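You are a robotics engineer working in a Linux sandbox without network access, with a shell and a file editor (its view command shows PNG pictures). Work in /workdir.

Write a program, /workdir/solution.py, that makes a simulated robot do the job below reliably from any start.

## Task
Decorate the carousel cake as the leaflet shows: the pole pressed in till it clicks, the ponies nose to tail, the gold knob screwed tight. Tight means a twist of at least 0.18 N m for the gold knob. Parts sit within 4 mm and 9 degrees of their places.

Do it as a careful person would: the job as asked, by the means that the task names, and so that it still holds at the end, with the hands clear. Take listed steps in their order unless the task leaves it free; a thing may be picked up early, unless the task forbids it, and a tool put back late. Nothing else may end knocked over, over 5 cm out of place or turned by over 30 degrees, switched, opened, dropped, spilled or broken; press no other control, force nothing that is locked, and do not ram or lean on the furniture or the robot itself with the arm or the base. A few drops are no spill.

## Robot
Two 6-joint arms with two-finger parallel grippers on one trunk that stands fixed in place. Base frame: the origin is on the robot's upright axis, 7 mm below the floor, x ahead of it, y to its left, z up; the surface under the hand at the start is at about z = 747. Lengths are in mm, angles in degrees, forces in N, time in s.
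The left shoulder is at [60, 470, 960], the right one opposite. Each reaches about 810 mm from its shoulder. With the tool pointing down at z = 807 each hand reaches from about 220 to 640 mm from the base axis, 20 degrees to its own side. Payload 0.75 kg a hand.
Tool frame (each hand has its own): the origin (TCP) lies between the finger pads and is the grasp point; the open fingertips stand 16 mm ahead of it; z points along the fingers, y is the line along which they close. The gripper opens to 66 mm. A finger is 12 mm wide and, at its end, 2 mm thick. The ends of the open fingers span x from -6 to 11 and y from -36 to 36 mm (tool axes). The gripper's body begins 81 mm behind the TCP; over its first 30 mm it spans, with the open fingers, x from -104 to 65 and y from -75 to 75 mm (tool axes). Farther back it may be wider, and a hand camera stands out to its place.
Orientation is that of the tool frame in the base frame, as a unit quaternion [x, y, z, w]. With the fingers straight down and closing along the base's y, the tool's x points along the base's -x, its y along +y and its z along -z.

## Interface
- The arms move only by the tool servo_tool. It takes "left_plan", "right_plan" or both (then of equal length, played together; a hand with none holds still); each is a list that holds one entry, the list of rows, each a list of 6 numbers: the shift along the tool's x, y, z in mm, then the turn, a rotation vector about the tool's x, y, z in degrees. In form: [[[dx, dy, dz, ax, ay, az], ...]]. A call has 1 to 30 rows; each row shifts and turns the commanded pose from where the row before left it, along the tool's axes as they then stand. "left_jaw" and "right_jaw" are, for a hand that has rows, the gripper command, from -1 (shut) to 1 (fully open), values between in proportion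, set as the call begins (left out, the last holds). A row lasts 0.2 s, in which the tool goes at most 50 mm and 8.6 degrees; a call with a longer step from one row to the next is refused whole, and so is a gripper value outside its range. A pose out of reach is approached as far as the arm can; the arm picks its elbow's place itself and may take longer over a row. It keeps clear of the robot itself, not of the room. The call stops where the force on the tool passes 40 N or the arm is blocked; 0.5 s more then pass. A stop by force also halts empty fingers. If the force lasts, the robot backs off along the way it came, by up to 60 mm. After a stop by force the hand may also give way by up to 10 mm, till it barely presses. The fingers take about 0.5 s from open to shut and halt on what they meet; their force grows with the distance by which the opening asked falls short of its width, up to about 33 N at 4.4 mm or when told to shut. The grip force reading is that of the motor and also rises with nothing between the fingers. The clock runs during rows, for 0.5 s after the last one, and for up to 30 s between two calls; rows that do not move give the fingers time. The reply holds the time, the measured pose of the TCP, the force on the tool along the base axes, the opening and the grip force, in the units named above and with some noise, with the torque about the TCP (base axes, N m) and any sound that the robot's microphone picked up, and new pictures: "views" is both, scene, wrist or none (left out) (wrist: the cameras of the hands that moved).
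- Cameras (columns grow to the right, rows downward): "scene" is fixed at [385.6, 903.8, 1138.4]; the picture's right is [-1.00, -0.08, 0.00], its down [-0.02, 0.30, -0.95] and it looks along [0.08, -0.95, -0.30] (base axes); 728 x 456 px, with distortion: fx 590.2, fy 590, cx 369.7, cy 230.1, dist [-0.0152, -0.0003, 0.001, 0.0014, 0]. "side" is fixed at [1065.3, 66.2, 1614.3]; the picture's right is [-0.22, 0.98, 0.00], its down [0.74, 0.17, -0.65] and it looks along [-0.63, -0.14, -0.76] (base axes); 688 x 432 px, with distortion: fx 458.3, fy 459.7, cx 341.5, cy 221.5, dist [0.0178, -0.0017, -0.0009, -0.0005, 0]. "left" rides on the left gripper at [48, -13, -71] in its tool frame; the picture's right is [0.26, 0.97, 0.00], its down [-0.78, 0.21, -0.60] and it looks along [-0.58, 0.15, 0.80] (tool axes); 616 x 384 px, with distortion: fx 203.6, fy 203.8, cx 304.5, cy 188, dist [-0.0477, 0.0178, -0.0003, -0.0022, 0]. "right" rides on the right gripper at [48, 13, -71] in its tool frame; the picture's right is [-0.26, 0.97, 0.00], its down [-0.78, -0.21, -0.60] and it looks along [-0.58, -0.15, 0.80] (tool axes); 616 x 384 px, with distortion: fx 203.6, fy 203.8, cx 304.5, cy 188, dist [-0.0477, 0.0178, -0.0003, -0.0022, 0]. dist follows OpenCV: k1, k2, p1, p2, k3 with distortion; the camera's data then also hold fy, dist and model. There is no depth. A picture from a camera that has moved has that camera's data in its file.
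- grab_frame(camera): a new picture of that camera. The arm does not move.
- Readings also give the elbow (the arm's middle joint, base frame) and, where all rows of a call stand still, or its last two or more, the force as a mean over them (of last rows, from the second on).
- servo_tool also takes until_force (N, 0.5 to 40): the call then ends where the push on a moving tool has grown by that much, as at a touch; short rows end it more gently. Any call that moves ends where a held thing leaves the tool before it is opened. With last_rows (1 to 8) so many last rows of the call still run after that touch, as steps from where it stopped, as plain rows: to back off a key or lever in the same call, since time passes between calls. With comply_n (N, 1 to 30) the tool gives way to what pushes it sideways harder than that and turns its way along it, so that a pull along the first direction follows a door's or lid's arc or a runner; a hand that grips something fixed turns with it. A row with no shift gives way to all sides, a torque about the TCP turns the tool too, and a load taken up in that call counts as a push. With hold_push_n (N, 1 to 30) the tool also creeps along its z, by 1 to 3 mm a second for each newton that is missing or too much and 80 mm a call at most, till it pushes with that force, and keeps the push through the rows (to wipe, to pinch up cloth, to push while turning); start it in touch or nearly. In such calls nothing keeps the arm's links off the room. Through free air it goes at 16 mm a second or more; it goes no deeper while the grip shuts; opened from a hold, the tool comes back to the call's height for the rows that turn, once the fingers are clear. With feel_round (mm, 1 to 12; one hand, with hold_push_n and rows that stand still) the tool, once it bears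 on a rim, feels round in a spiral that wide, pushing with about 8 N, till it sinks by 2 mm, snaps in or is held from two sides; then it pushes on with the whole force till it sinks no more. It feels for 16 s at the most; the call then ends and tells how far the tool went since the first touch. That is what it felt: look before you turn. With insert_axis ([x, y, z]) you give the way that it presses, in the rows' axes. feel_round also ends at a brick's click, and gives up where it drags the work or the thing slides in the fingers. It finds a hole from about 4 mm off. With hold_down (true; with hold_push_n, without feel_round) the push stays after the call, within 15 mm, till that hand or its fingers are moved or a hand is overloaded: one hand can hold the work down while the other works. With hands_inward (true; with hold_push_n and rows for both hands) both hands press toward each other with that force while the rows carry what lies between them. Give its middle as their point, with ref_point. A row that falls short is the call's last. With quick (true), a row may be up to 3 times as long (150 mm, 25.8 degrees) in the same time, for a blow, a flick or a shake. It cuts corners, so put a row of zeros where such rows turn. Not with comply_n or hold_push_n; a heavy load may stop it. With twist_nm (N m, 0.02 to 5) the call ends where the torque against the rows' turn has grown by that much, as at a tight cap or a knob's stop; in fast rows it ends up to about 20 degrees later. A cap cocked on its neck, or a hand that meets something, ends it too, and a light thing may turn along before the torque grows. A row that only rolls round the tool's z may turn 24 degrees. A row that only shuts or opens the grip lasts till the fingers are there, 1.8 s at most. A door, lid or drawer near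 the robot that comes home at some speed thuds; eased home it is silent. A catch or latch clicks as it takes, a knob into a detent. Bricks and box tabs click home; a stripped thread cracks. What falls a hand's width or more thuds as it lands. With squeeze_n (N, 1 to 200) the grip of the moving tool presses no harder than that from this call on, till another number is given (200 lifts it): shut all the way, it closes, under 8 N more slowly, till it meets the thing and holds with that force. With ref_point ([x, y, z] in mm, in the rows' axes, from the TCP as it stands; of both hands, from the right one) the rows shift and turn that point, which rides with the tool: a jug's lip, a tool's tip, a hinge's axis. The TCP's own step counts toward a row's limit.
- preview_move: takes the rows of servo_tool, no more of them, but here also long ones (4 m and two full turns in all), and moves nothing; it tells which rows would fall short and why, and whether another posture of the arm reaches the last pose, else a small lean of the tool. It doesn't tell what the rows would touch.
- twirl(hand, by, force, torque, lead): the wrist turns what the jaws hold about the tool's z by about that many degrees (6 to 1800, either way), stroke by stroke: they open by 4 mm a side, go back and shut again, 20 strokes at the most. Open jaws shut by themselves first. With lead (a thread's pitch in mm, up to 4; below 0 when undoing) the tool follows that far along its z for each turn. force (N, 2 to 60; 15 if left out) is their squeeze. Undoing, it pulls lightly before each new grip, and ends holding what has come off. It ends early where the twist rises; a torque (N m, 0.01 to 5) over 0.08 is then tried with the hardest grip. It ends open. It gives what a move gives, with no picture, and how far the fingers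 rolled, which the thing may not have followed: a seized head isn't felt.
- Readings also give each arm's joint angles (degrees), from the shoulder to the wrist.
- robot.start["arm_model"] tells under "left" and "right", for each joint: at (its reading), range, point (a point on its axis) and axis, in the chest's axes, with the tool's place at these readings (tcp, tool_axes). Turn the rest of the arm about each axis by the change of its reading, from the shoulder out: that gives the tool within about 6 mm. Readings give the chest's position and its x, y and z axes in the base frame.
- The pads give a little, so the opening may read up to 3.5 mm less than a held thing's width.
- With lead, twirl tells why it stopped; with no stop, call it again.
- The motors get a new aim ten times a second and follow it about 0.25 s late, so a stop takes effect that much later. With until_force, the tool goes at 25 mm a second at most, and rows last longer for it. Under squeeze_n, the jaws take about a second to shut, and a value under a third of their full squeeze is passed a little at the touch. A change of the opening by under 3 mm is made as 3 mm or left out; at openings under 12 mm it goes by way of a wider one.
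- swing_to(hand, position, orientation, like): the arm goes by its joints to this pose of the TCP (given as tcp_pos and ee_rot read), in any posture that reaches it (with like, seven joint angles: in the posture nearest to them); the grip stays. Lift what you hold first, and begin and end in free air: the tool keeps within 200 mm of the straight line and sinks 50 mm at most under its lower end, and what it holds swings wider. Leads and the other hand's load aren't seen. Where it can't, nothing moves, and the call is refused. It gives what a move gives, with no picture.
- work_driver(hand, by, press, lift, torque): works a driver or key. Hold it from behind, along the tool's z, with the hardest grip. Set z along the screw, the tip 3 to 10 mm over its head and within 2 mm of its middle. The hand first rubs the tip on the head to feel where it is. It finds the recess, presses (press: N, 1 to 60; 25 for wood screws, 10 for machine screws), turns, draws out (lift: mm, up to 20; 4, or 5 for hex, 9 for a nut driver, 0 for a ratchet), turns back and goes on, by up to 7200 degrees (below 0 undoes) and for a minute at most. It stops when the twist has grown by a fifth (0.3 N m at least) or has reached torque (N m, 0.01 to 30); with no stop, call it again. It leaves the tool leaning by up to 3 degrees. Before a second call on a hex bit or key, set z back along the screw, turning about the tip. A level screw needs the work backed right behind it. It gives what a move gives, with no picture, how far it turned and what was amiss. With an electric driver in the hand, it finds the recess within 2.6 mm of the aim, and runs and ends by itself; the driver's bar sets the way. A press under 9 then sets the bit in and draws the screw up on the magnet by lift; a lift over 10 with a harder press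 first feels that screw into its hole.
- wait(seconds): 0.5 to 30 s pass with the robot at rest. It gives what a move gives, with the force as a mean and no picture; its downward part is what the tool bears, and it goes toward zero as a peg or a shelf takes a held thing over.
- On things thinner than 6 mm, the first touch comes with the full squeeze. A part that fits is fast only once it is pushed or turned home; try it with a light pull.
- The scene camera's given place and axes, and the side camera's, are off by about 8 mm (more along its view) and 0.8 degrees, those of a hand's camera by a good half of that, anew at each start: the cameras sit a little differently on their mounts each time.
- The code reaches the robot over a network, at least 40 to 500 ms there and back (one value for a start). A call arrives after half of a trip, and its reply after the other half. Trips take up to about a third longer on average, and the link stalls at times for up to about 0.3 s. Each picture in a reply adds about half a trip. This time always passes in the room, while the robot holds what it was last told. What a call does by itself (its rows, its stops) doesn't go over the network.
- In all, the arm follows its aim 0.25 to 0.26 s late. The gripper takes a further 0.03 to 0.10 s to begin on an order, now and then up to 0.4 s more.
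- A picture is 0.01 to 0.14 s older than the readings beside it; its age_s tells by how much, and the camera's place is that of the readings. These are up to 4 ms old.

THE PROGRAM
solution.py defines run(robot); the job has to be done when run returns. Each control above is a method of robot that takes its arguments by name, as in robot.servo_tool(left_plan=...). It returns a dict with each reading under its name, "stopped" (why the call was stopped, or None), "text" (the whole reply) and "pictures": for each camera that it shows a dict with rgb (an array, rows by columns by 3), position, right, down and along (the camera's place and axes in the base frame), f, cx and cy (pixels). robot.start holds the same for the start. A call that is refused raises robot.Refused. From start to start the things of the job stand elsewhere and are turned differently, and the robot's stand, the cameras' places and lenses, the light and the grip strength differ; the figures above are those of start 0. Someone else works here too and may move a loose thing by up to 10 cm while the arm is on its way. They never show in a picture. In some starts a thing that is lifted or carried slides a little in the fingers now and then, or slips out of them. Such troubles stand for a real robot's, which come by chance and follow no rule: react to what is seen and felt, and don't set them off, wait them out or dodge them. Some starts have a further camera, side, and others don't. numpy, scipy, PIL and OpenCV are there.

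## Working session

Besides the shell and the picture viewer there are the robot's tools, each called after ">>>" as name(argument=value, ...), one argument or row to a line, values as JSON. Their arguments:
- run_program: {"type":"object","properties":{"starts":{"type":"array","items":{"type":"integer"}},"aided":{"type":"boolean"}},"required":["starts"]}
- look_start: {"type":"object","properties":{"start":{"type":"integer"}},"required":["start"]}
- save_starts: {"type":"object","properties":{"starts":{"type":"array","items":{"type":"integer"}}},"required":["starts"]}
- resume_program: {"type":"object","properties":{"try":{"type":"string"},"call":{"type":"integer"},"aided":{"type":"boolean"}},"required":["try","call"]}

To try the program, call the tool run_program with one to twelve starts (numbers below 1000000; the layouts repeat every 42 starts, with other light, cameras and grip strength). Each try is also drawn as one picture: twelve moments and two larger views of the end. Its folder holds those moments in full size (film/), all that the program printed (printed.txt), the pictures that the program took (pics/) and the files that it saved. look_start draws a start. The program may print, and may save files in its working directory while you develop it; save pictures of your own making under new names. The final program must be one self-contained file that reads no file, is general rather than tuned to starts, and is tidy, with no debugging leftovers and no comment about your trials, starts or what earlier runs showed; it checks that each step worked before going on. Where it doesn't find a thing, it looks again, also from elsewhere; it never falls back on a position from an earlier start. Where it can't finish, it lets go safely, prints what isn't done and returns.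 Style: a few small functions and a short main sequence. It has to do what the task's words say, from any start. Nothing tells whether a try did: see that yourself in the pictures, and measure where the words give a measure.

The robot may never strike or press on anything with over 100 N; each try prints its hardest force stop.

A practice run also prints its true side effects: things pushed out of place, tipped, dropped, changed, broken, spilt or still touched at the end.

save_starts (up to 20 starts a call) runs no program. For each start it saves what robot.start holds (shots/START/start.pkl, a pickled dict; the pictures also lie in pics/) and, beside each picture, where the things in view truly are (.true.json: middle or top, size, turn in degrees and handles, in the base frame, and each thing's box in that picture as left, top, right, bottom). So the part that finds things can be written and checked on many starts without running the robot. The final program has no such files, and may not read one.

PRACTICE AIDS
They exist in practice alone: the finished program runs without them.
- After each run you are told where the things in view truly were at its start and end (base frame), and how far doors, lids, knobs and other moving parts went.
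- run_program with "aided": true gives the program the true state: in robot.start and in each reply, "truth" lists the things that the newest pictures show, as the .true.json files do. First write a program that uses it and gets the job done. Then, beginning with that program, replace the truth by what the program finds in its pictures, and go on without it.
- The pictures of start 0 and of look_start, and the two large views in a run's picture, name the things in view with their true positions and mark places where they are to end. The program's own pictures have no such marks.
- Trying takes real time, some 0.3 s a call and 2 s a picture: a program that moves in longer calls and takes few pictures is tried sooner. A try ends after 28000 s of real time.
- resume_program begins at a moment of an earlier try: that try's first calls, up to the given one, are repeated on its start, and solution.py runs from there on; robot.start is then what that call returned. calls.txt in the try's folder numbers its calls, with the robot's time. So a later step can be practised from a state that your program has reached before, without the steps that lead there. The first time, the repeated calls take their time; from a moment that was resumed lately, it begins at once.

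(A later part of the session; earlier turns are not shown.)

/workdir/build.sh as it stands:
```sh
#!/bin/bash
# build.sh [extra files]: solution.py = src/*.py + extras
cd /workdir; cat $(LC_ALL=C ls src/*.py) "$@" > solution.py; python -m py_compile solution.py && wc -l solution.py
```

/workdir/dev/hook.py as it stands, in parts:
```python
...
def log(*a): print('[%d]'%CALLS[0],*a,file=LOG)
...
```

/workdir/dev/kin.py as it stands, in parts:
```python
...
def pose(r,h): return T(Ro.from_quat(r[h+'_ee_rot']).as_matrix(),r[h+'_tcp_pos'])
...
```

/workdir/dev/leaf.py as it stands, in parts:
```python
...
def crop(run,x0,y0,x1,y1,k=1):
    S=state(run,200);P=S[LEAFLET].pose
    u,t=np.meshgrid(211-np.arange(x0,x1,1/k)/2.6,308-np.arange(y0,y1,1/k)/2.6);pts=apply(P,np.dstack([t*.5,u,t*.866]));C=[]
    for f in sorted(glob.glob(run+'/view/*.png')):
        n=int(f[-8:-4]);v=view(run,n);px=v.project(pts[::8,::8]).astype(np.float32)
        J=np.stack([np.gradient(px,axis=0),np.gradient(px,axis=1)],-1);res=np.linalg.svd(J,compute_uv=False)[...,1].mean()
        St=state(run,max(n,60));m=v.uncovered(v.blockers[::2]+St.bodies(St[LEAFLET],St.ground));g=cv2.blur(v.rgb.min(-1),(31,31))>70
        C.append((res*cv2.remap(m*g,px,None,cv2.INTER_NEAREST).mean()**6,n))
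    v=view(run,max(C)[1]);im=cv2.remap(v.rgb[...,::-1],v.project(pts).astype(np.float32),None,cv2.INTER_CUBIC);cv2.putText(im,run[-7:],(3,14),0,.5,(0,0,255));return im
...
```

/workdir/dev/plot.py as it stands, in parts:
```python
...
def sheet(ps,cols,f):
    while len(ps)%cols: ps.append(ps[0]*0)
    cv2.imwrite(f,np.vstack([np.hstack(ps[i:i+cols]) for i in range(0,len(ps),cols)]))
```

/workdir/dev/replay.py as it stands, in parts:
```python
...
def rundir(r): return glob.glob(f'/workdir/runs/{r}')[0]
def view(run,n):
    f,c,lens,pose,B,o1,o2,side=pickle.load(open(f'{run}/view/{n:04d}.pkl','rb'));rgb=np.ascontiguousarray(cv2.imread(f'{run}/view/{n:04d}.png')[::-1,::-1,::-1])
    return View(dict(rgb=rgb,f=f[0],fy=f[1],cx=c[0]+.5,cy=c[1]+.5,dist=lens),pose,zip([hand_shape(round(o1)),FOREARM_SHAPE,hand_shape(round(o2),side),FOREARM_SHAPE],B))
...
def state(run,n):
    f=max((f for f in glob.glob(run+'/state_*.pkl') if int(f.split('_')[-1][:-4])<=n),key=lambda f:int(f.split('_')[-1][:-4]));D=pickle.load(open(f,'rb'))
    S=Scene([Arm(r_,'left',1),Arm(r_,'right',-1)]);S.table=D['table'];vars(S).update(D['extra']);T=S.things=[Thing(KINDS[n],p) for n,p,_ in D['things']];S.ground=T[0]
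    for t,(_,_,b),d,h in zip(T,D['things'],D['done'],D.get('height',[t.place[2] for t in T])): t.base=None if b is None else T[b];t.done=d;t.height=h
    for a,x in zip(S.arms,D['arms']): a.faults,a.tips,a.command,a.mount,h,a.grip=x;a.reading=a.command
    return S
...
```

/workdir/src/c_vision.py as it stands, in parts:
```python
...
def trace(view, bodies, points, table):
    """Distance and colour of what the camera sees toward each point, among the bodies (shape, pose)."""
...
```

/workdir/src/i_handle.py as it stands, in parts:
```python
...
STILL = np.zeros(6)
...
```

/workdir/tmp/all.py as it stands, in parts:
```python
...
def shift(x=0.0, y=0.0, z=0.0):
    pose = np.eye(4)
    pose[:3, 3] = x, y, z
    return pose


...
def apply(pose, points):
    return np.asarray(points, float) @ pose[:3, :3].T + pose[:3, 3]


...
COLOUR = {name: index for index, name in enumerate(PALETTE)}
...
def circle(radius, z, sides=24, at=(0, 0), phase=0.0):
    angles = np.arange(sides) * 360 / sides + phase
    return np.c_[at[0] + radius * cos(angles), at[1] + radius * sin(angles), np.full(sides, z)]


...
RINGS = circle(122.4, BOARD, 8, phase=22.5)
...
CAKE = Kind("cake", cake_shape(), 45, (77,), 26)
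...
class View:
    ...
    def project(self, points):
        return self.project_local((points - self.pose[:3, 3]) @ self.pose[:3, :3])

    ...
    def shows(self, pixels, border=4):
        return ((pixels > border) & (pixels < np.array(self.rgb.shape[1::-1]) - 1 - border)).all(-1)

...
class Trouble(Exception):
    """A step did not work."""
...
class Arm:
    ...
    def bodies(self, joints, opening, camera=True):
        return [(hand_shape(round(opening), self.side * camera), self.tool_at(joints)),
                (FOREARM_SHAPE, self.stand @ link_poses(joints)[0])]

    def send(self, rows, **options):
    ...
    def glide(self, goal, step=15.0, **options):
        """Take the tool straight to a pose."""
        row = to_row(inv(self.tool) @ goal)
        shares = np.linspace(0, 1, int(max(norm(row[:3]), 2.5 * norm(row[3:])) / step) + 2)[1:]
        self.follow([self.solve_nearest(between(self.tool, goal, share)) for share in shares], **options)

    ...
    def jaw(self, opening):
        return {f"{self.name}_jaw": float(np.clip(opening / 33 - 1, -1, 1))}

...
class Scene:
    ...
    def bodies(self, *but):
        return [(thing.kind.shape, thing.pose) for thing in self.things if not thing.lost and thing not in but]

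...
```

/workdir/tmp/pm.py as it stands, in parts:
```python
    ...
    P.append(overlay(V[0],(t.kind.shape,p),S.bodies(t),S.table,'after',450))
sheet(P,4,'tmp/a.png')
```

View /workdir/runs/047_start29413/film.png

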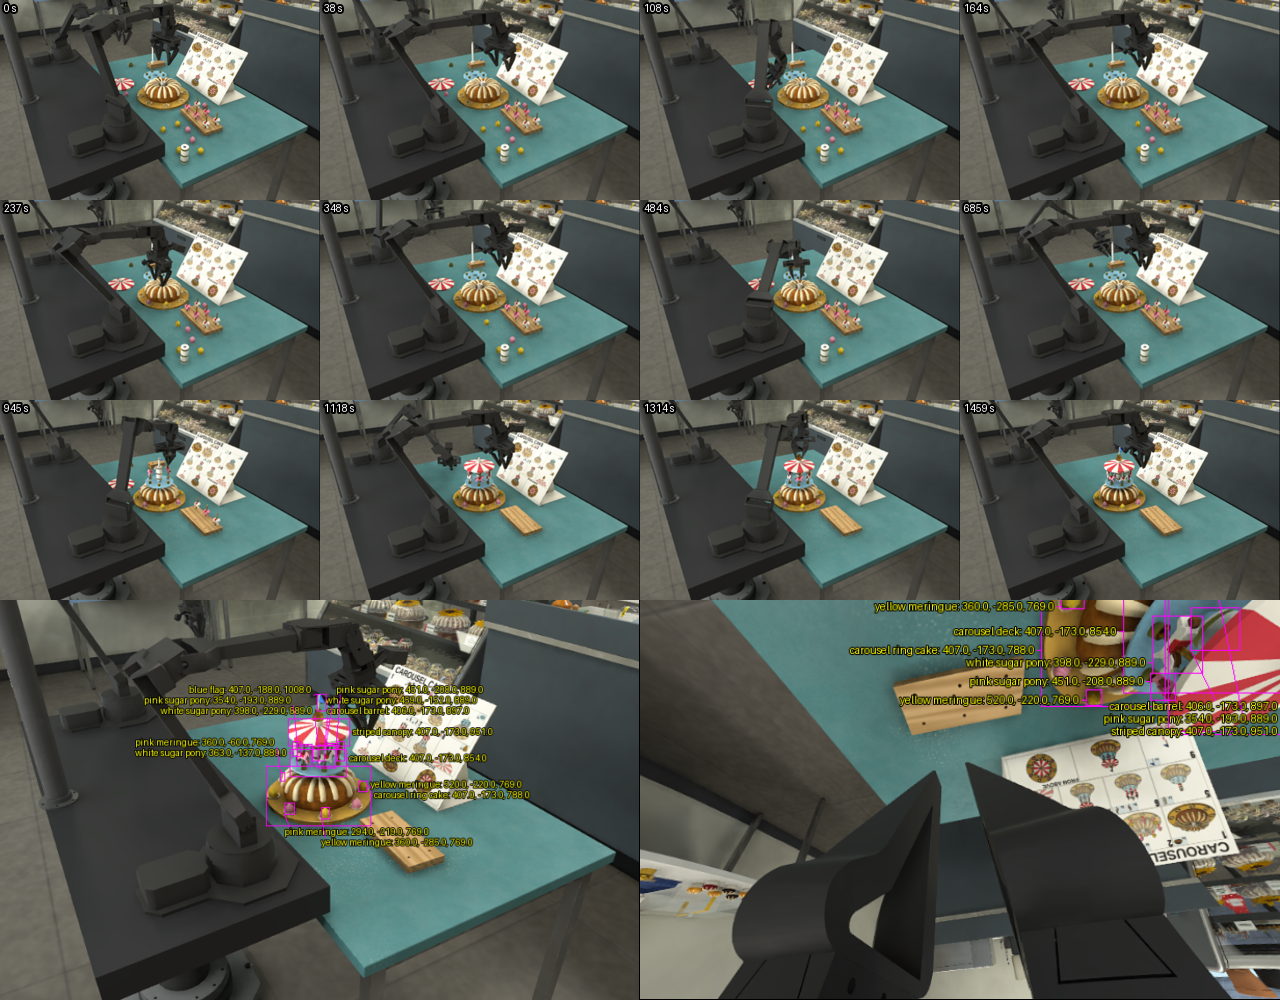

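```bash
cd /workdir && rm -rf tmp/slot_* && cat > dev/drop.py <<'E'

def _slot():
    for k in range(99):
        try: os.mkdir(f'/workdir/tmp/slot_{k}');return k
        except FileExistsError: pass
DROPS=eval(open('/workdir/tmp/drops.txt').read())[_slot()];print('drops',DROPS)
_TR=travel
def travel(scene,arm,goal,opening=None):
    if arm.held and arm.held.kind.name.split()[-1] in DROPS:
        DROPS.remove(arm.held.kind.name.split()[-1]);log('DROP',arm.held.kind.name)
        arm.glide(shift(-30,0,5)@arm.tool);arm.send([STILL]*3,**arm.jaw(arm.opening+14));arm.send([STILL],**arm.jaw(0));arm.command=arm.reading
        raise Trouble('the held thing left the tool')
    _TR(scene,arm,goal,opening)
E
echo "[['meringue','deck','canopy'],['pole'],['barrel','knob'],['pony','flag']]" > tmp/drops.txt; ./build.sh dev/hook.py dev/drop.py
```

```text
1745 solution.py
```

>>> run_program(
  starts=[56,57,59,60],
  aided=true,
)

```text
start 56: the program ran to its end; ended at 1891 s after 949 calls; force stops 0; side effects: none; picture: runs/048_start56/film.png
truly, at the start (base frame, mm): carousel ring cake middle [460.0, -101.0, 786.0], turned -95.0 degrees; carousel deck middle [530.0, 154.0, 749.0], turned -82.0 degrees; carousel barrel middle [419.0, -557.0, 777.0], turned -46.0 degrees; white sugar pony middle [498.0, -307.0, 786.0], turned -96.0 degrees; pink sugar pony middle [433.0, -378.0, 786.0], turned -96.0 degrees; white sugar pony middle [480.0, -462.0, 786.0], turned -96.0 degrees; pink sugar pony middle [489.0, -384.0, 786.0], turned -96.0 degrees; white sugar pony middle [425.0, -456.0, 786.0], turned -96.0 degrees; pink sugar pony middle [442.0, -301.0, 786.0], turned -96.0 degrees; striped canopy middle [338.0, 197.0, 759.0], turned -87.0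 degrees; blue flag middle [537.0, 284.0, 773.0], turned -116.0 degrees; pink meringue middle [279.0, -389.0, 755.0], turned -69.0 degrees; yellow meringue middle [562.0, -301.0, 755.0], turned 73.0 degrees; pink meringue middle [368.0, -276.0, 755.0], turned 0.0 degrees; yellow meringue middle [339.0, -365.0, 755.0], turned -42.0 degrees; pink meringue middle [290.0, -504.0, 755.0], turned -28.0 degrees
truly, at the end (base frame, mm): carousel ring cake middle [434.0, -74.0, 786.0], turned -96.0 degrees; carousel deck middle [435.0, -74.0, 852.0], turned -163.0 degrees; carousel barrel middle [435.0, -74.0, 895.0], turned -125.0 degrees; white sugar pony middle [428.0, -125.0, 887.0], turned -14.0 degrees; pink sugar pony middle [447.0, -16.0, 887.0], turned 169.0 degrees; white sugar pony middle [390.0, -39.0, 887.0], turned -134.0 degrees; pink sugar pony middle [383.0, -95.0, 887.0], turned -72.0 degrees; white sugar pony middle [487.0, -52.0, 887.0], turned 110.0 degrees; pink sugar pony middle [480.0, -109.0, 887.0], turned 48.0 degrees; striped canopy middle [435.0, -74.0, 949.0], turned 125.0 degrees; blue flag middle [434.0, -88.0, 1007.0], turned -97.0 degrees; pink meringue middle [469.0, -192.0, 767.0], turned -82.0 degrees; yellow meringue middle [327.0, -15.0, 767.0], turned -14.0 degrees; pink meringue middle [566.0, -93.0, 767.0], turned -148.0 degrees; yellow meringue middle [542.0, -133.0, 767.0], turned -160.0 degrees; pink meringue middle [399.0, 44.0, 767.0], turned -62.0 degrees
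drops ['pole']
Looking again: the pink meringue is not where it should be.
Looking again: the held thing left the tool.
The cake is decorated.

start 57: the program ran to its end; ended at 1435 s after 696 calls; force stops 0; side effects: none; picture: runs/048_start57/film.png
truly, at the start (base frame, mm): carousel ring cake middle [495.0, -78.0, 776.0], turned -98.0 degrees; carousel deck middle [655.0, 187.0, 740.0], turned -115.0 degrees; carousel barrel middle [587.0, -513.0, 767.0], turned -14.0 degrees; white sugar pony middle [554.0, -304.0, 776.0], turned -97.0 degrees; pink sugar pony middle [488.0, -375.0, 776.0], turned -97.0 degrees; white sugar pony middle [534.0, -459.0, 776.0], turned -97.0 degrees; pink sugar pony middle [544.0, -382.0, 776.0], turned -97.0 degrees; white sugar pony middle [478.0, -452.0, 776.0], turned -97.0 degrees; pink sugar pony middle [498.0, -297.0, 776.0], turned -97.0 degrees; striped canopy middle [416.0, 180.0, 750.0], turned -93.0 degrees; blue flag middle [538.0, 338.0, 763.0], turned -105.0 degrees; pink meringue middle [309.0, -358.0, 746.0], turned -127.0 degrees; yellow meringue middle [360.0, -272.0, 746.0], turned -179.0 degrees; pink meringue middle [324.0, -15.0, 746.0], turned -180.0 degrees; yellow meringue middle [282.0, -221.0, 746.0], turned -75.0 degrees; pink meringue middle [615.0, -296.0, 746.0], turned -174.0 degrees
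truly, at the end (base frame, mm): carousel ring cake middle [472.0, -53.0, 776.0], turned -100.0 degrees; carousel deck middle [472.0, -53.0, 842.0], turned -130.0 degrees; carousel barrel middle [472.0, -53.0, 886.0], turned 117.0 degrees; white sugar pony middle [553.0, -304.0, 776.0], turned -98.0 degrees; pink sugar pony middle [487.0, -374.0, 776.0], turned -98.0 degrees; white sugar pony middle [533.0, -459.0, 776.0], turned -98.0 degrees; pink sugar pony middle [543.0, -382.0, 776.0], turned -98.0 degrees; white sugar pony middle [454.0, -565.0, 737.0], turned -173.0 degrees; pink sugar pony middle [498.0, -297.0, 776.0], turned -98.0 degrees; striped canopy middle [416.0, 180.0, 750.0], turned -93.0 degrees; blue flag middle [538.0, 339.0, 763.0], turned -105.0 degrees; pink meringue middle [592.0, -27.0, 758.0], turned 105.0 degrees; yellow meringue middle [538.0, 51.0, 758.0], turned -176.0 degrees; pink meringue middle [352.0, -79.0, 758.0], turned 177.0 degrees; yellow meringue middle [575.0, -120.0, 758.0], turned -63.0 degrees; pink meringue middle [445.0, 67.0, 758.0], turned -147.0 degrees
drops ['pony', 'flag']
Looking again: the yellow meringue is not where it should be.
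Looking again: the held thing left the tool.
Stopped: the white pony is nowhere to be seen. Not done: set ponies, set canopy, screw knob, tighten knob, set flag

start 59: the program ran to its end; ended at 1030 s after 576 calls; force stops 0; side effects: none; picture: runs/048_start59/film.png
truly, at the start (base frame, mm): carousel ring cake middle [488.0, -27.0, 783.0], turned -87.0 degrees; carousel deck middle [558.0, 234.0, 746.0], turned -78.0 degrees; carousel barrel middle [743.0, -311.0, 774.0], turned -3.0 degrees; white sugar pony middle [622.0, -212.0, 783.0], turned -86.0 degrees; pink sugar pony middle [572.0, -294.0, 783.0], turned -86.0 degrees; white sugar pony middle [634.0, -367.0, 783.0], turned -86.0 degrees; pink sugar pony middle [628.0, -289.0, 783.0], turned -86.0 degrees; white sugar pony middle [578.0, -371.0, 783.0], turned -86.0 degrees; pink sugar pony middle [566.0, -216.0, 783.0], turned -86.0 degrees; striped canopy middle [369.0, 228.0, 756.0], turned -94.0 degrees; blue flag middle [531.0, 370.0, 769.0], turned -118.0 degrees; pink meringue middle [699.0, -266.0, 752.0], turned -164.0 degrees; yellow meringue middle [460.0, -239.0, 752.0], turned 84.0 degrees; pink meringue middle [408.0, -269.0, 752.0], turned -34.0 degrees; yellow meringue middle [424.0, -350.0, 752.0], turned -89.0 degrees; pink meringue middle [483.0, -336.0, 752.0], turned 59.0 degrees
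truly, at the end (base frame, mm): carousel ring cake middle [464.0, -37.0, 783.0], turned -83.0 degrees; carousel deck middle [464.0, -37.0, 848.0], turned -112.0 degrees; carousel barrel middle [701.0, -402.0, 752.0], turned 110.0 degrees; white sugar pony middle [622.0, -212.0, 783.0], turned -86.0 degrees; pink sugar pony middle [572.0, -294.0, 783.0], turned -86.0 degrees; white sugar pony middle [634.0, -367.0, 783.0], turned -86.0 degrees; pink sugar pony middle [628.0, -289.0, 783.0], turned -86.0 degrees; white sugar pony middle [578.0, -371.0, 783.0], turned -86.0 degrees; pink sugar pony middle [566.0, -216.0, 783.0], turned -86.0 degrees; striped canopy middle [369.0, 228.0, 756.0], turned -94.0 degrees; blue flag middle [531.0, 370.0, 769.0], turned -117.0 degrees; pink meringue middle [403.0, 69.0, 764.0], turned -16.0 degrees; yellow meringue middle [582.0, -70.0, 764.0], turned 103.0 degrees; pink meringue middle [357.0, -98.0, 764.0], turned -144.0 degrees; yellow meringue middle [496.0, 81.0, 764.0], turned -32.0 degrees; pink meringue middle [617.0, -19.0, 750.0], turned 156.0 degrees
drops ['barrel', 'knob']
Looking again: the yellow meringue is not where it should be.
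Looking again: the held thing left the tool.
Stopped: no hand can bring the barrel to its place. Not done: set barrel, set ponies, set canopy, screw knob, tighten knob, set flag

start 60: the program ran to its end; ended at 1935 s after 1053 calls; force stops 0; side effects: none; picture: runs/048_start60/film.png
truly, at the start (base frame, mm): carousel ring cake middle [437.0, -78.0, 791.0], turned -94.0 degrees; carousel deck middle [536.0, 176.0, 754.0], turned -89.0 degrees; carousel barrel middle [283.0, -395.0, 782.0], turned -58.0 degrees; white sugar pony middle [529.0, -278.0, 791.0], turned -89.0 degrees; pink sugar pony middle [475.0, -357.0, 791.0], turned -89.0 degrees; white sugar pony middle [532.0, -434.0, 791.0], turned -89.0 degrees; pink sugar pony middle [531.0, -356.0, 791.0], turned -89.0 degrees; white sugar pony middle [476.0, -435.0, 791.0], turned -89.0 degrees; pink sugar pony middle [473.0, -279.0, 791.0], turned -89.0 degrees; striped canopy middle [338.0, 187.0, 764.0], turned -107.0 degrees; blue flag middle [509.0, 328.0, 777.0], turned -110.0 degrees; pink meringue middle [455.0, -555.0, 760.0], turned -8.0 degrees; yellow meringue middle [410.0, -343.0, 760.0], turned -16.0 degrees; pink meringue middle [380.0, -537.0, 760.0], turned -8.0 degrees; yellow meringue middle [347.0, -290.0, 760.0], turned -175.0 degrees; pink meringue middle [252.0, -493.0, 760.0], turned 160.0 degrees
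truly, at the end (base frame, mm): carousel ring cake middle [407.0, -82.0, 791.0], turned -91.0 degrees; carousel deck middle [408.0, -82.0, 856.0], turned -157.0 degrees; carousel barrel middle [407.0, -82.0, 900.0], turned 46.0 degrees; white sugar pony middle [405.0, -139.0, 892.0], turned -12.0 degrees; pink sugar pony middle [415.0, -24.0, 892.0], turned 167.0 degrees; white sugar pony middle [368.0, -52.0, 892.0], turned -126.0 degrees; pink sugar pony middle [362.0, -107.0, 892.0], turned -70.0 degrees; white sugar pony middle [462.0, -59.0, 892.0], turned 116.0 degrees; pink sugar pony middle [456.0, -112.0, 892.0], turned 48.0 degrees; striped canopy middle [408.0, -82.0, 954.0], turned -56.0 degrees; blue flag middle [407.0, -97.0, 1011.0], turned -89.0 degrees; pink meringue middle [363.0, 32.0, 772.0], turned -129.0 degrees; yellow meringue middle [456.0, 30.0, 772.0], turned 97.0 degrees; pink meringue middle [451.0, -197.0, 772.0], turned -129.0 degrees; yellow meringue middle [519.0, -132.0, 772.0], turned -168.0 degrees; pink meringue middle [292.0, -127.0, 772.0], turned -23.0 degrees
drops ['meringue', 'deck', 'canopy']
Looking again: the held thing left the tool.
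Looking again: the held thing left the tool.
Looking again: the held thing left the tool.
The cake is decorated.
```

```bash
cd /workdir && for r in 56 59; do grep -E "TROUBLE|DONE .* meringue|CAKE at|DROP|DONE (pole|deck)" runs/048_start$r/log.txt | sed -E 's/ +/ /g; s/is not where it should be//' | cut -c1-52 | tr '\n' ';'; echo; done; grep -E "PLAN pink mer" runs/048_start5[69]/log.txt | sed -E 's/ +/ /g' | cut -c10-150; ls runs/048_start59/film runs/048_start59/pics | head -20 | tr '\n' ' '
```

```text
[64] DONE pink meringue [ -1.06 0.94 0.43 0.78 -0.25;[80] DONE yellow meringue [ 0.42 0.95 0.34 0.06 -0.0;[139] CAKE at [ 344.74 -103.64 741.51];[141] TROUBLE the pink meringue ;[185] TROUBLE the pink meringue ;[185] TROUBLE the pink meringue ;[207] DONE pink meringue [ 1.06 0.09 0.76 -0.24 0.02;[228] DONE yellow meringue [ -0.9 0.17 0.59 -0.04 0.;[270] DONE yellow meringue [ 0.83 0.9 0.73 -0.46 -0.;[290] DONE pink meringue [ 0.15 -0.06 0.24 0.95 0.17;[349] CAKE at [434.81 -73.19 741.69];[390] DONE pink meringue [ -0.19 1.06 0.94 -0.7 -0.6;[415] DONE yellow meringue [ -0.1 0.55 0.3 -0.12 -0.;[423] DROP pole;[426] TROUBLE the held thing left the tool;[483] TROUBLE the pink meringue ;[509] DONE pole [-0.58 0.44 0.28 -0.26 -0.35 97.5 ];[550] DONE deck [ 0.59 0.36 0.49 0.15 0.19 -1.86];
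[67] DONE pink meringue [ 0.2 0.56 -0.2 0.46 -0.67 -;[91] DONE yellow meringue [ 0.36 1.39 0.03 -0.13 -0.;[156] CAKE at [ 344.61 -102.94 737.39];[185] DONE pink meringue [-0.66 0.87 0.35 0.21 -0.19;[205] DONE yellow meringue [-1.34 0.72 -0.29 0.15 -0;[207] TROUBLE the yellow meringue ;[251] TROUBLE the yellow meringue ;[298] DONE yellow meringue [-0.1 0.5 0.54 0.16 0.1 4;[316] DONE pink meringue [-0.44 0.51 -0.11 0.22 0.02;[358] TROUBLE the pink meringue ;[382] CAKE at [457.83 -35.95 737.66];[424] DONE pink meringue [ -0.02 -0.64 -0.06 -0.6 0.;[444] DONE yellow meringue [ 0.36 -0.92 -0.1 0.31 0.;[473] DONE pole [ 0.03 -0.61 0.31 1.22 -0.41 22.5 ];[514] DONE deck [-0.22 0.45 1. -0.09 0.16 0.74];[528] DROP barrel;[531] TROUBLE the held thing left the tool;[575] TROUBLE the barrel ;[575] TROUBLE the pink meringue ;[575] TROUBLE no hand can bring the barrel to its pl;
start56/log.txt:[44] PLAN pink meringue 2 cost 4.5 right lean 28 h 12 from [ 240. -238. 742.] to cake [ 341. -137. 754.] turn -140
start56/log.txt:[139] PLAN pink meringue 2 cost 6.8 right lean 0 h 10 from [ 367. -274. 742.] to cake [462. -67. 754.] turn 70
start56/log.txt:[185] PLAN pink meringue 2 cost 6.8 right lean 0 h 10 from [ 386. -365. 742.] to cake [462. -67. 754.] turn -148
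start56/log.txt:[270] PLAN pink meringue 2 cost 4.4 right lean 21 h 12 from [ 279. -388. 742.] to cake [ 382. -221. 753.] turn -13
start56/log.txt:[349] PLAN pink meringue 2 cost 54.4 right lean 42 h 13 from [ 290. -503. 741.] to cake [397. 43. 754.] turn 93
start56/log.txt:[349] PLAN pink meringue 5 cost 7.5 right lean 14 h 12 from [ 290. -503. 741.] to robot's plinth [254. 8. 742.] turn -105
start56/log.txt:[371] PLAN pink meringue 2 cost 4.3 left lean 21 h 12 from [254. 8. 742.] to cake [397. 43. 754.] turn 70
start59/log.txt:[44] PLAN pink meringue 2 cost 4.3 right lean 21 h 12 from [ 402. -268. 738.] to cake [371. -78. 750.] turn -117
start59/log.txt:[156] PLAN pink meringue 2 cost 7.6 right lean 0 h 10 from [ 477. -335. 739.] to cake [451. -43. 749.] turn 67
start59/log.txt:[156] PLAN pink meringue 6 cost 7.6 right lean 0 h 10 from [ 477. -335. 739.] to cake [451. -43. 749.] turn 67
start59/log.txt:[298] PLAN pink meringue 2 cost 4.2 right lean 21 h 12 from [ 486. -400. 738.] to cake [ 405. -209. 749.] turn 22
start59/log.txt:[382] PLAN pink meringue 2 cost 121.1 right lean 28 h 12 from [ 693. -264. 739.] to cake [398. 71. 750.] turn -8
start59/log.txt:[382] PLAN pink meringue 4 cost 19.5 right lean 28 h 12 from [ 693. -264. 739.] to robot's plinth [290. 92. 738.] turn 67
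start59/log.txt:[405] PLAN pink meringue 2 cost 4.4 left lean 21 h 12 from [290. 92. 738.] to cake [398. 71. 750.] turn 82
runs/048_start59/film: 00_0s.png 01_39s.png 02_66s.png 03_144s.png 04_182s.png 05_261s.png 06_323s.png 07_451s.png 08_562s.png 09_778s.png 10_910s.png 11_1030s.png  runs/048_start59/pics: 000_left.json 000_left.png 000_right.json 000_right.png 000_scene.json 
```

```bash
cd /workdir && cat > tmp/mv.py <<'E'
import sys;sys.path.insert(0,'.')
from dev.replay import *
P=[]
for r,a,b in (('048_start59',250,345),('048_start56',325,425)):
    run=rundir(r);N=[int(f[-8:-4]) for f in sorted(glob.glob(run+'/view/*.png'))];Q=[]
    for n in N:
        if a<=n<=b:
            S=state(run,n);v=view(run,n);p=apply(S[CAKE].pose,RINGS[0]+[0,0,12]);px=v.project(p)
            if 10<px[0]<606 and 10<px[1]<374 and v.shows(px[None])[0]:
                k=norm(p-v.pose[:3,3])/200*200/150
                im=cv2.warpAffine(v.rgb[...,::-1],np.array([[-k,0,100+k*px[0]],[0,-k,100+k*px[1]]]),(200,200),flags=cv2.INTER_CUBIC);cv2.putText(im,r[-2:]+' %d'%n,(3,14),0,.5,(0,255,255));cv2.circle(im,(100,100),22,(0,255,0));Q.append(im)
    P+=Q[:16]
sheet(P,8,'tmp/a.png')
E
python tmp/mv.py
```

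```text
(no output)
```

View /workdir/tmp/a.png

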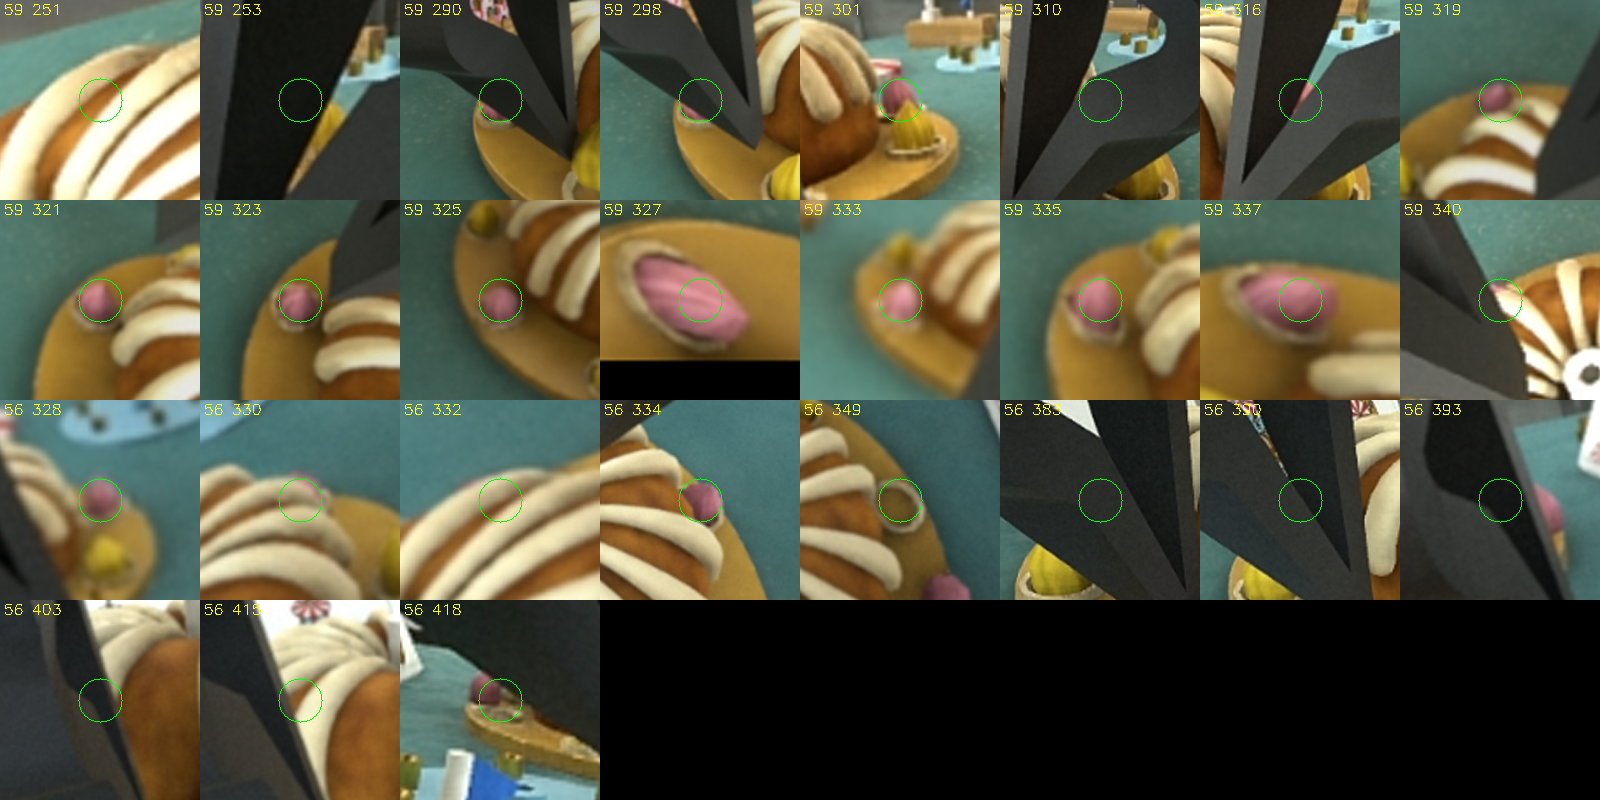

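```bash
cd /workdir && ./lg 048_start56 333 349 | cut -c1-110; ./lg 048_start59 358 382 | grep -v "20 seen 0.[5-9]" | cut -c1-110; sed -i "s/(('048_start59',250,345),('048_start56',325,425))/(('048_start59',341,385),('045_start47',540,579))/" tmp/mv.py; python tmp/mv.py
```

```text
[334] locate cake 1 seen 0.7 d [-0.3 -0.0 -0.8] dtilt 0.0 at [344.9 -103.6 741.3] tilt 0.0 yaw -5.3
[336] settle 2.5 calls 2 err [2.1 0.4 -0.8]
[339] settle 1 calls 3 err [-0.1 0.2 0.0]
[340] glide {} err [-7.5 -0.0 -3.7] F [-9.9, -7.6, 1.5] open 38.2
[341] glide {} err [-9.6 1.6 -2.9] F [-13.5, -8.3, 2.2] open 36.4
[342] glide {} err [-4.6 1.8 -2.7] F [-15.0, -9.8, 0.9] open 36.4
[343] glide {} err [-1.6 -0.0 -1.8] F [-9.7, -5.8, 3.0] open 36.7
[344] glide {} err [-0.5 0.4 -0.5] F [-16.7, -12.4, 0.2] open 36.4
[345] glide {} err [6.4 0.2 2.3] F [10.6, 11.6, -2.1] open 38.9
[347] glide {} err [4. -3.8 -0.7] F [-1.0, -0.3, -5.3] open 38.9
[348] glide {} err [-0.0 -1.5 -0.2] F [-11.5, -10.9, -5.2] open 38.9
[349] locate cake 1 seen 0.8 d [-0.1 0.4 0.3] dtilt 0.0 at [434.8 -73.1 741.6] tilt 0.0 yaw -4.7
[349] CAKE at [434.8 -73.1 741.6]
[349] PLAN pink meringue 2 cost 54.4 right lean 42 h 13 from [290. -503. 741.] to cake [397. 43. 754.] turn 93
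[349] PLAN pink meringue 5 cost 7.5 right lean 14 h 12 from [290. -503. 741.] to robot's plinth [254. 8. 742.]
[358] locate pink meringue 20 seen 0.0 FAILED d [0. 0. 0.] dtilt 0.0 at [405.2 -208.9 749.5] tilt 0.2 yaw 22.0
[358] TROUBLE the pink meringue is not where it should be
[361] locate cake 1 seen 0.8 d [-0.8 0.1 -0.3] dtilt 0.0 at [344.6 -102.6 737.2] tilt 0.0 yaw 6.7
[363] settle 2.5 calls 2 err [0.4 -0.5 -4.4]
[370] settle 1 calls 7 err [-0.2 0.6 -1.4]
[371] glide {} err [-11.6 -5.9 -2.3] F [1.3, -4.9, -2.5] open 39.0
[372] glide {} err [-17.1 -8.4 -1.1] F [-5.8, -1.0, -0.6] open 38.2
[373] glide {} err [-15.5 -7.0 -1.2] F [-9.5, 4.9, -0.7] open 37.1
[374] glide {} err [-6.9 -4.3 1.5] F [-13.2, 9.3, 0.3] open 36.7
[375] glide {} err [-1.8 -1.2 1.7] F [-12.3, 8.0, 2.6] open 36.7
[376] glide {} err [0.3 -0.4 -0.4] F [-13.6, 9.1, 2.5] open 36.7
[377] glide {} err [0.8 1.4 -0.5] F [-14.4, 10.0, 2.3] open 36.7
[378] glide {} err [6.4 4.4 -0.5] F [9.4, -14.2, -4.4] open 36.7
[380] glide {} err [18.6 13.1 -0.5] F [10.8, -10.4, -3.5] open 36.3
[381] glide {} err [7.9 8.0 -2.3] F [0.7, -0.5, -4.4] open 36.3
[382] locate cake 1 seen 0.8 d [3.1 1.7 0.4] dtilt 0.0 at [457.8 -35.9 737.6] tilt 0.0 yaw 6.9
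[382] CAKE at [457.8 -35.9 737.6]
[382] PLAN pink meringue 2 cost 121.1 right lean 28 h 12 from [693. -264. 739.] to cake [398. 71. 750.] turn -
[382] PLAN pink meringue 4 cost 19.5 right lean 28 h 12 from [693. -264. 739.] to robot's plinth [290. 92. 738
```

View /workdir/tmp/a.png

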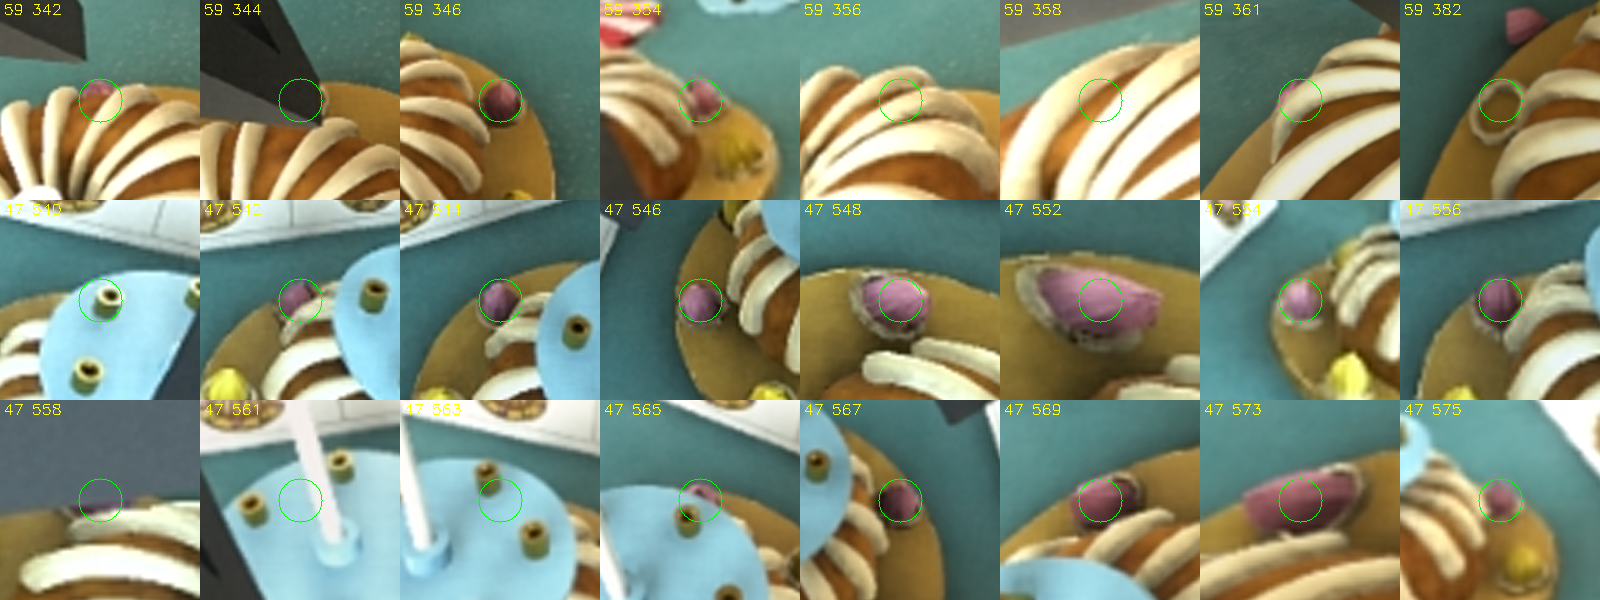

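```bash
cd /workdir && cat > tmp/rings.py <<'E'
import sys;sys.path.insert(0,'.')
from dev.replay import *
rows=[]
for run in sorted(sum((glob.glob('runs/'+a) for a in sys.argv[1:]),[])):
    N=[int(f[-8:-4]) for f in sorted(glob.glob(run+'/view/*.png'))];S=state(run,9999);L_=open(run+'/log.txt').read().split('\n')
    D=[int(l[1:l.index(']')]) for l in L_ if 'DONE' in l]
    if len(D)<10: continue
    best=[(-1,None)]*8
    for n in N[::-1]:
        if n<=D[7] or min(b[0] for b in best)>=.9: break
        v=view(run,n)
        for k in range(8):
            if best[k][0]>=.9: continue
            pts=apply(S[CAKE].pose,RINGS[k]+np.array([[0,0,12],[8,0,8],[-8,0,8],[0,8,8],[0,-8,8]]));px=v.project(pts)
            if not(40<px[0,0]<576 and 20<px[0,1]<364 and v.shows(px).all()): continue
            c=trace(v,S.bodies(),pts,S.table)[1];s=np.isin(c,[COLOUR['pink'],COLOUR['yellow']]).mean()
            if s>best[k][0]:
                z=norm(pts[0]-v.pose[:3,3])/200*1.0;q=px[0]
                best[k]=s,cv2.warpAffine(v.rgb[...,::-1],np.array([[-z,0,24+z*q[0]],[0,-z,24+z*q[1]]]),(48,48),flags=cv2.INTER_CUBIC)
    lab=np.zeros((48,70,3),np.uint8);cv2.putText(lab,run[5:8],(3,18),0,.5,(0,255,255));cv2.putText(lab,run[14:],(3,40),0,.5,(0,255,255))
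    rows.append(np.hstack([lab]+[b[1] if b[1] is not None else np.zeros((48,48,3),np.uint8) for b in best]))
while len(rows)%3: rows.append(0*rows[0])
cv2.imwrite('tmp/a.png',np.vstack([np.hstack(rows[i:i+3]) for i in range(0,len(rows),3)]))
E
time python tmp/rings.py '035*' '042*' '045*' '047*' '048*'; sed -n '/^def fit_shape/,$p' src/c_vision.py
```

```text
def fit_shape(shape, pose, spread, views, others, table, frame=None):
    """Fit a shape to the views near a pose. spread: how far it may lie off, along and about the frame's axes.

    Gives the pose and the share of its edges that were seen there.
    """
    frame = upright(pose[:3, 3]) if frame is None else frame
    spread, local = np.maximum(spread, 1e-3), inv(frame) @ pose
    guess, seen, rng = np.zeros(6), 0.0, np.random.default_rng(0)

    def posed(change):
        return frame @ from_row(change) @ local

    for spans in ((), (4, 3, 3), (2.5, 2, 2, 2)):
        outlines = [Outline(view, shape, posed(guess), others, table, 260 if spans else 90) for view in views]
        outlines = [outline for outline in outlines if len(outline.points) > 5]
        if not spans:
            guess = search_pose(outlines, posed, guess, spread, rng)
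        for span in spans:
            guess, seen = refine_pose(outlines, posed, guess, spread, span)
    return posed(guess), seen
real	0m48.470s
user	0m41.244s
sys	0m1.591s
```

View /workdir/tmp/a.png

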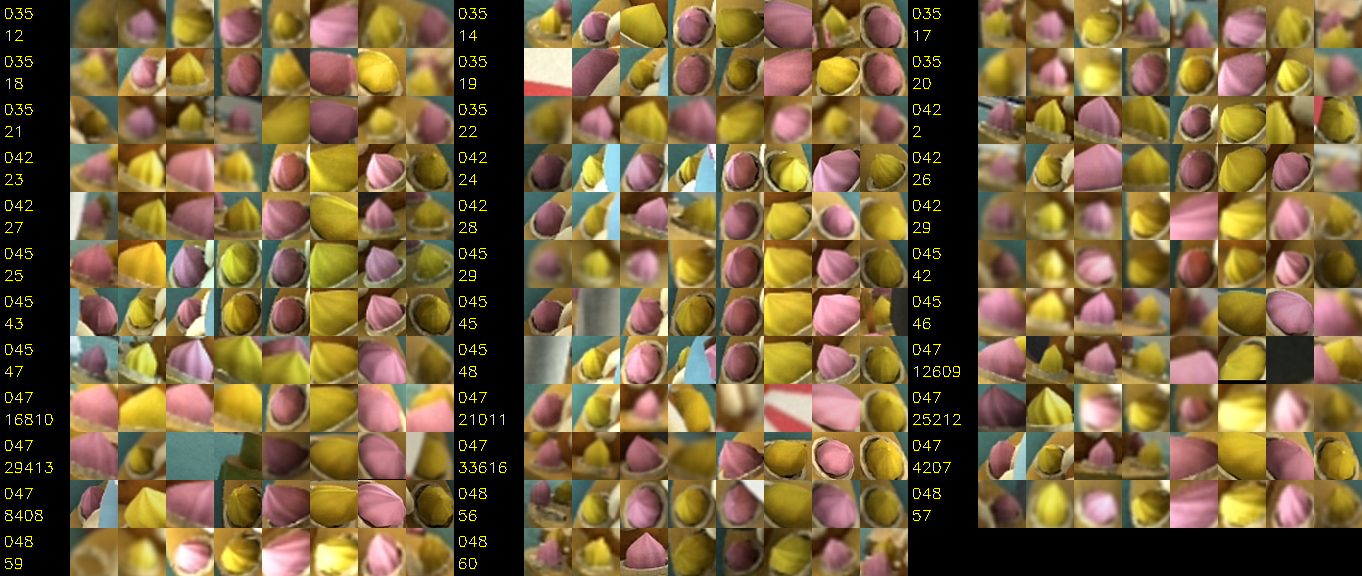

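```bash
cd /workdir && sed -n '/^def search_pose/,/^def fit_shape/p' src/c_vision.py | head -50; sed -n '/^class Outline/,/def pixels/p' src/c_vision.py; grep -hE "locate (pink|yellow) meringue [12][0-9] seen" runs/04[2578]*/log.txt | grep -v "dtilt 0.0" | awk '{print $3,substr($7,1,3)}' | sort | uniq -c | tr '\n' ';'; echo; grep -hE "FOUND (pink|yellow) meringue" runs/04[578]*/log.txt | tr -d '[]' | awk '$6<0.62{print $3,substr($6,1,3)}' | sort | uniq -c | tr '\n' ';'
```

```text
def search_pose(outlines, posed, guess, spread, rng):
    """Random search, narrowing round by round, for the change of pose that lays the outlines on edges."""
    for scale, gap in ((1.0, 3.0), (0.45, 2.0), (0.2, 1.5)):
        tries = guess + np.r_[np.zeros((1, 6)), rng.normal(size=(350, 6))] * spread * scale
        poses = np.array([posed(change) for change in tries])
        score = -0.004 * ((tries / spread) ** 2).sum(1) * sum(len(outline.points) for outline in outlines)
        for outline in outlines:
            points = outline.points @ poses[:, :3, :3].transpose(0, 2, 1) + poses[:, None, :3, 3]
            score += outline.strength(outline.view.project(points), gap).sum(1)
        guess = tries[score.argmax()]
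    return guess


def refine_pose(outlines, posed, guess, spread, span):
    """One robust least-squares step; each view may also be shifted a little and its bright things swollen."""
    matrix, vector, hits = np.diag(spread ** -2.0), -guess / spread ** 2, []
    for outline in outlines:
        offset, clarity, brighter = outline.measure(posed(guess), span)
        base = outline.pixels(posed(guess))
        slopes = [((outline.pixels(posed(guess + 0.01 * axis)) - base) * outline.normals).sum(1) / 0.01
                  for axis in np.eye(6)]
        slopes = np.c_[np.transpose(slopes), outline.normals, brighter]
        weight = clarity / (1 + (2.5 * offset / span) ** 2) / 0.7 ** 2
        full, pull = slopes.T @ (slopes * weight[:, None]), slopes.T @ (weight * offset)
        leak = full[:6, 6:] @ inv(full[6:, 6:] + np.eye(3) / 0.3 ** 2)
        matrix, vector = matrix + full[:6, :6] - leak @ full[6:, :6], vector + pull[:6] - leak @ pull[6:]
        hits += list((clarity > 0.15) & (abs(offset) < 1.3))
    return guess + np.linalg.solve(matrix, vector), np.sum(hits) / (len(hits) + 4)


def fit_shape(shape, pose, spread, views, others, table, frame=None):
class Outline:
    """The colour edges that a shape at a pose should show in a view."""

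    def __init__(self, view, shape, pose, others, table, most=260):
        self.view = view
        sight = shape.points - apply(inv(pose), view.pose[:3, 3])
        rim = (sight * shape.faces[0]).sum(1) * (sight * shape.faces[1]).sum(1) < 0
        pixels = view.project(apply(pose, shape.points))
        chosen = np.flatnonzero(rim & shape.sharp & view.shows(pixels))
        chosen = chosen[np.sort(np.unique(pixels[chosen] // 2 @ [1, 1000], return_index=True)[1])]
        chosen = chosen[::len(chosen) // (3 * most) + 1]
        points, depth = apply(pose, shape.points[chosen]), norm(sight[chosen], axis=1)
        tangents = shape.tangents[chosen] @ pose[:3, :3].T
        aside = unit(np.cross(points - view.pose[:3, 3], tangents)) * depth[:, None] * 1.4 / view.focus[0]
        reach, colours = trace(view, others + [(shape, pose)], np.r_[points - aside, points + aside,
                                                                     points - aside / 8, points + aside / 8], table)
        reach, colours = reach.reshape(4, -1), colours.reshape(4, -1)
        by_hand = (colours == COLOUR["hand"]) & (reach < depth + 3)
        colours = np.where(colours == COLOUR["hand"], COLOUR["unknown"], colours)
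        good = ((colours[0] != colours[1]) & (colours[:2] == colours[2:]).all(0) & ~by_hand.any(0)
                & (reach[2:].max(0) > depth - 1))
        good = np.flatnonzero(good)[::good.sum() // most + 1]
        normals = unit(view.project(points + 0.1 * tangents) - pixels[chosen]) @ [[0, 1], [-1, 0]]
        normals *= np.sign((normals * (view.project(points + aside) - pixels[chosen])).sum(1))[:, None]
        self.points, self.normals, self.colours = shape.points[chosen][good], normals[good], colours[:2, good]

    def pixels(self, pose):
      3 pink 0.0;      1 pink 0.3;      1 pink 0.4;      7 pink 0.5;     24 pink 0.6;     47 pink 0.7;     76 pink 0.8;      1 pink 0.9;      1 yellow 0.4;      4 yellow 0.5;     37 yellow 0.6;     48 yellow 0.7;     67 yellow 0.8;      2 yellow 0.9;
      1 pink 0.3;
```

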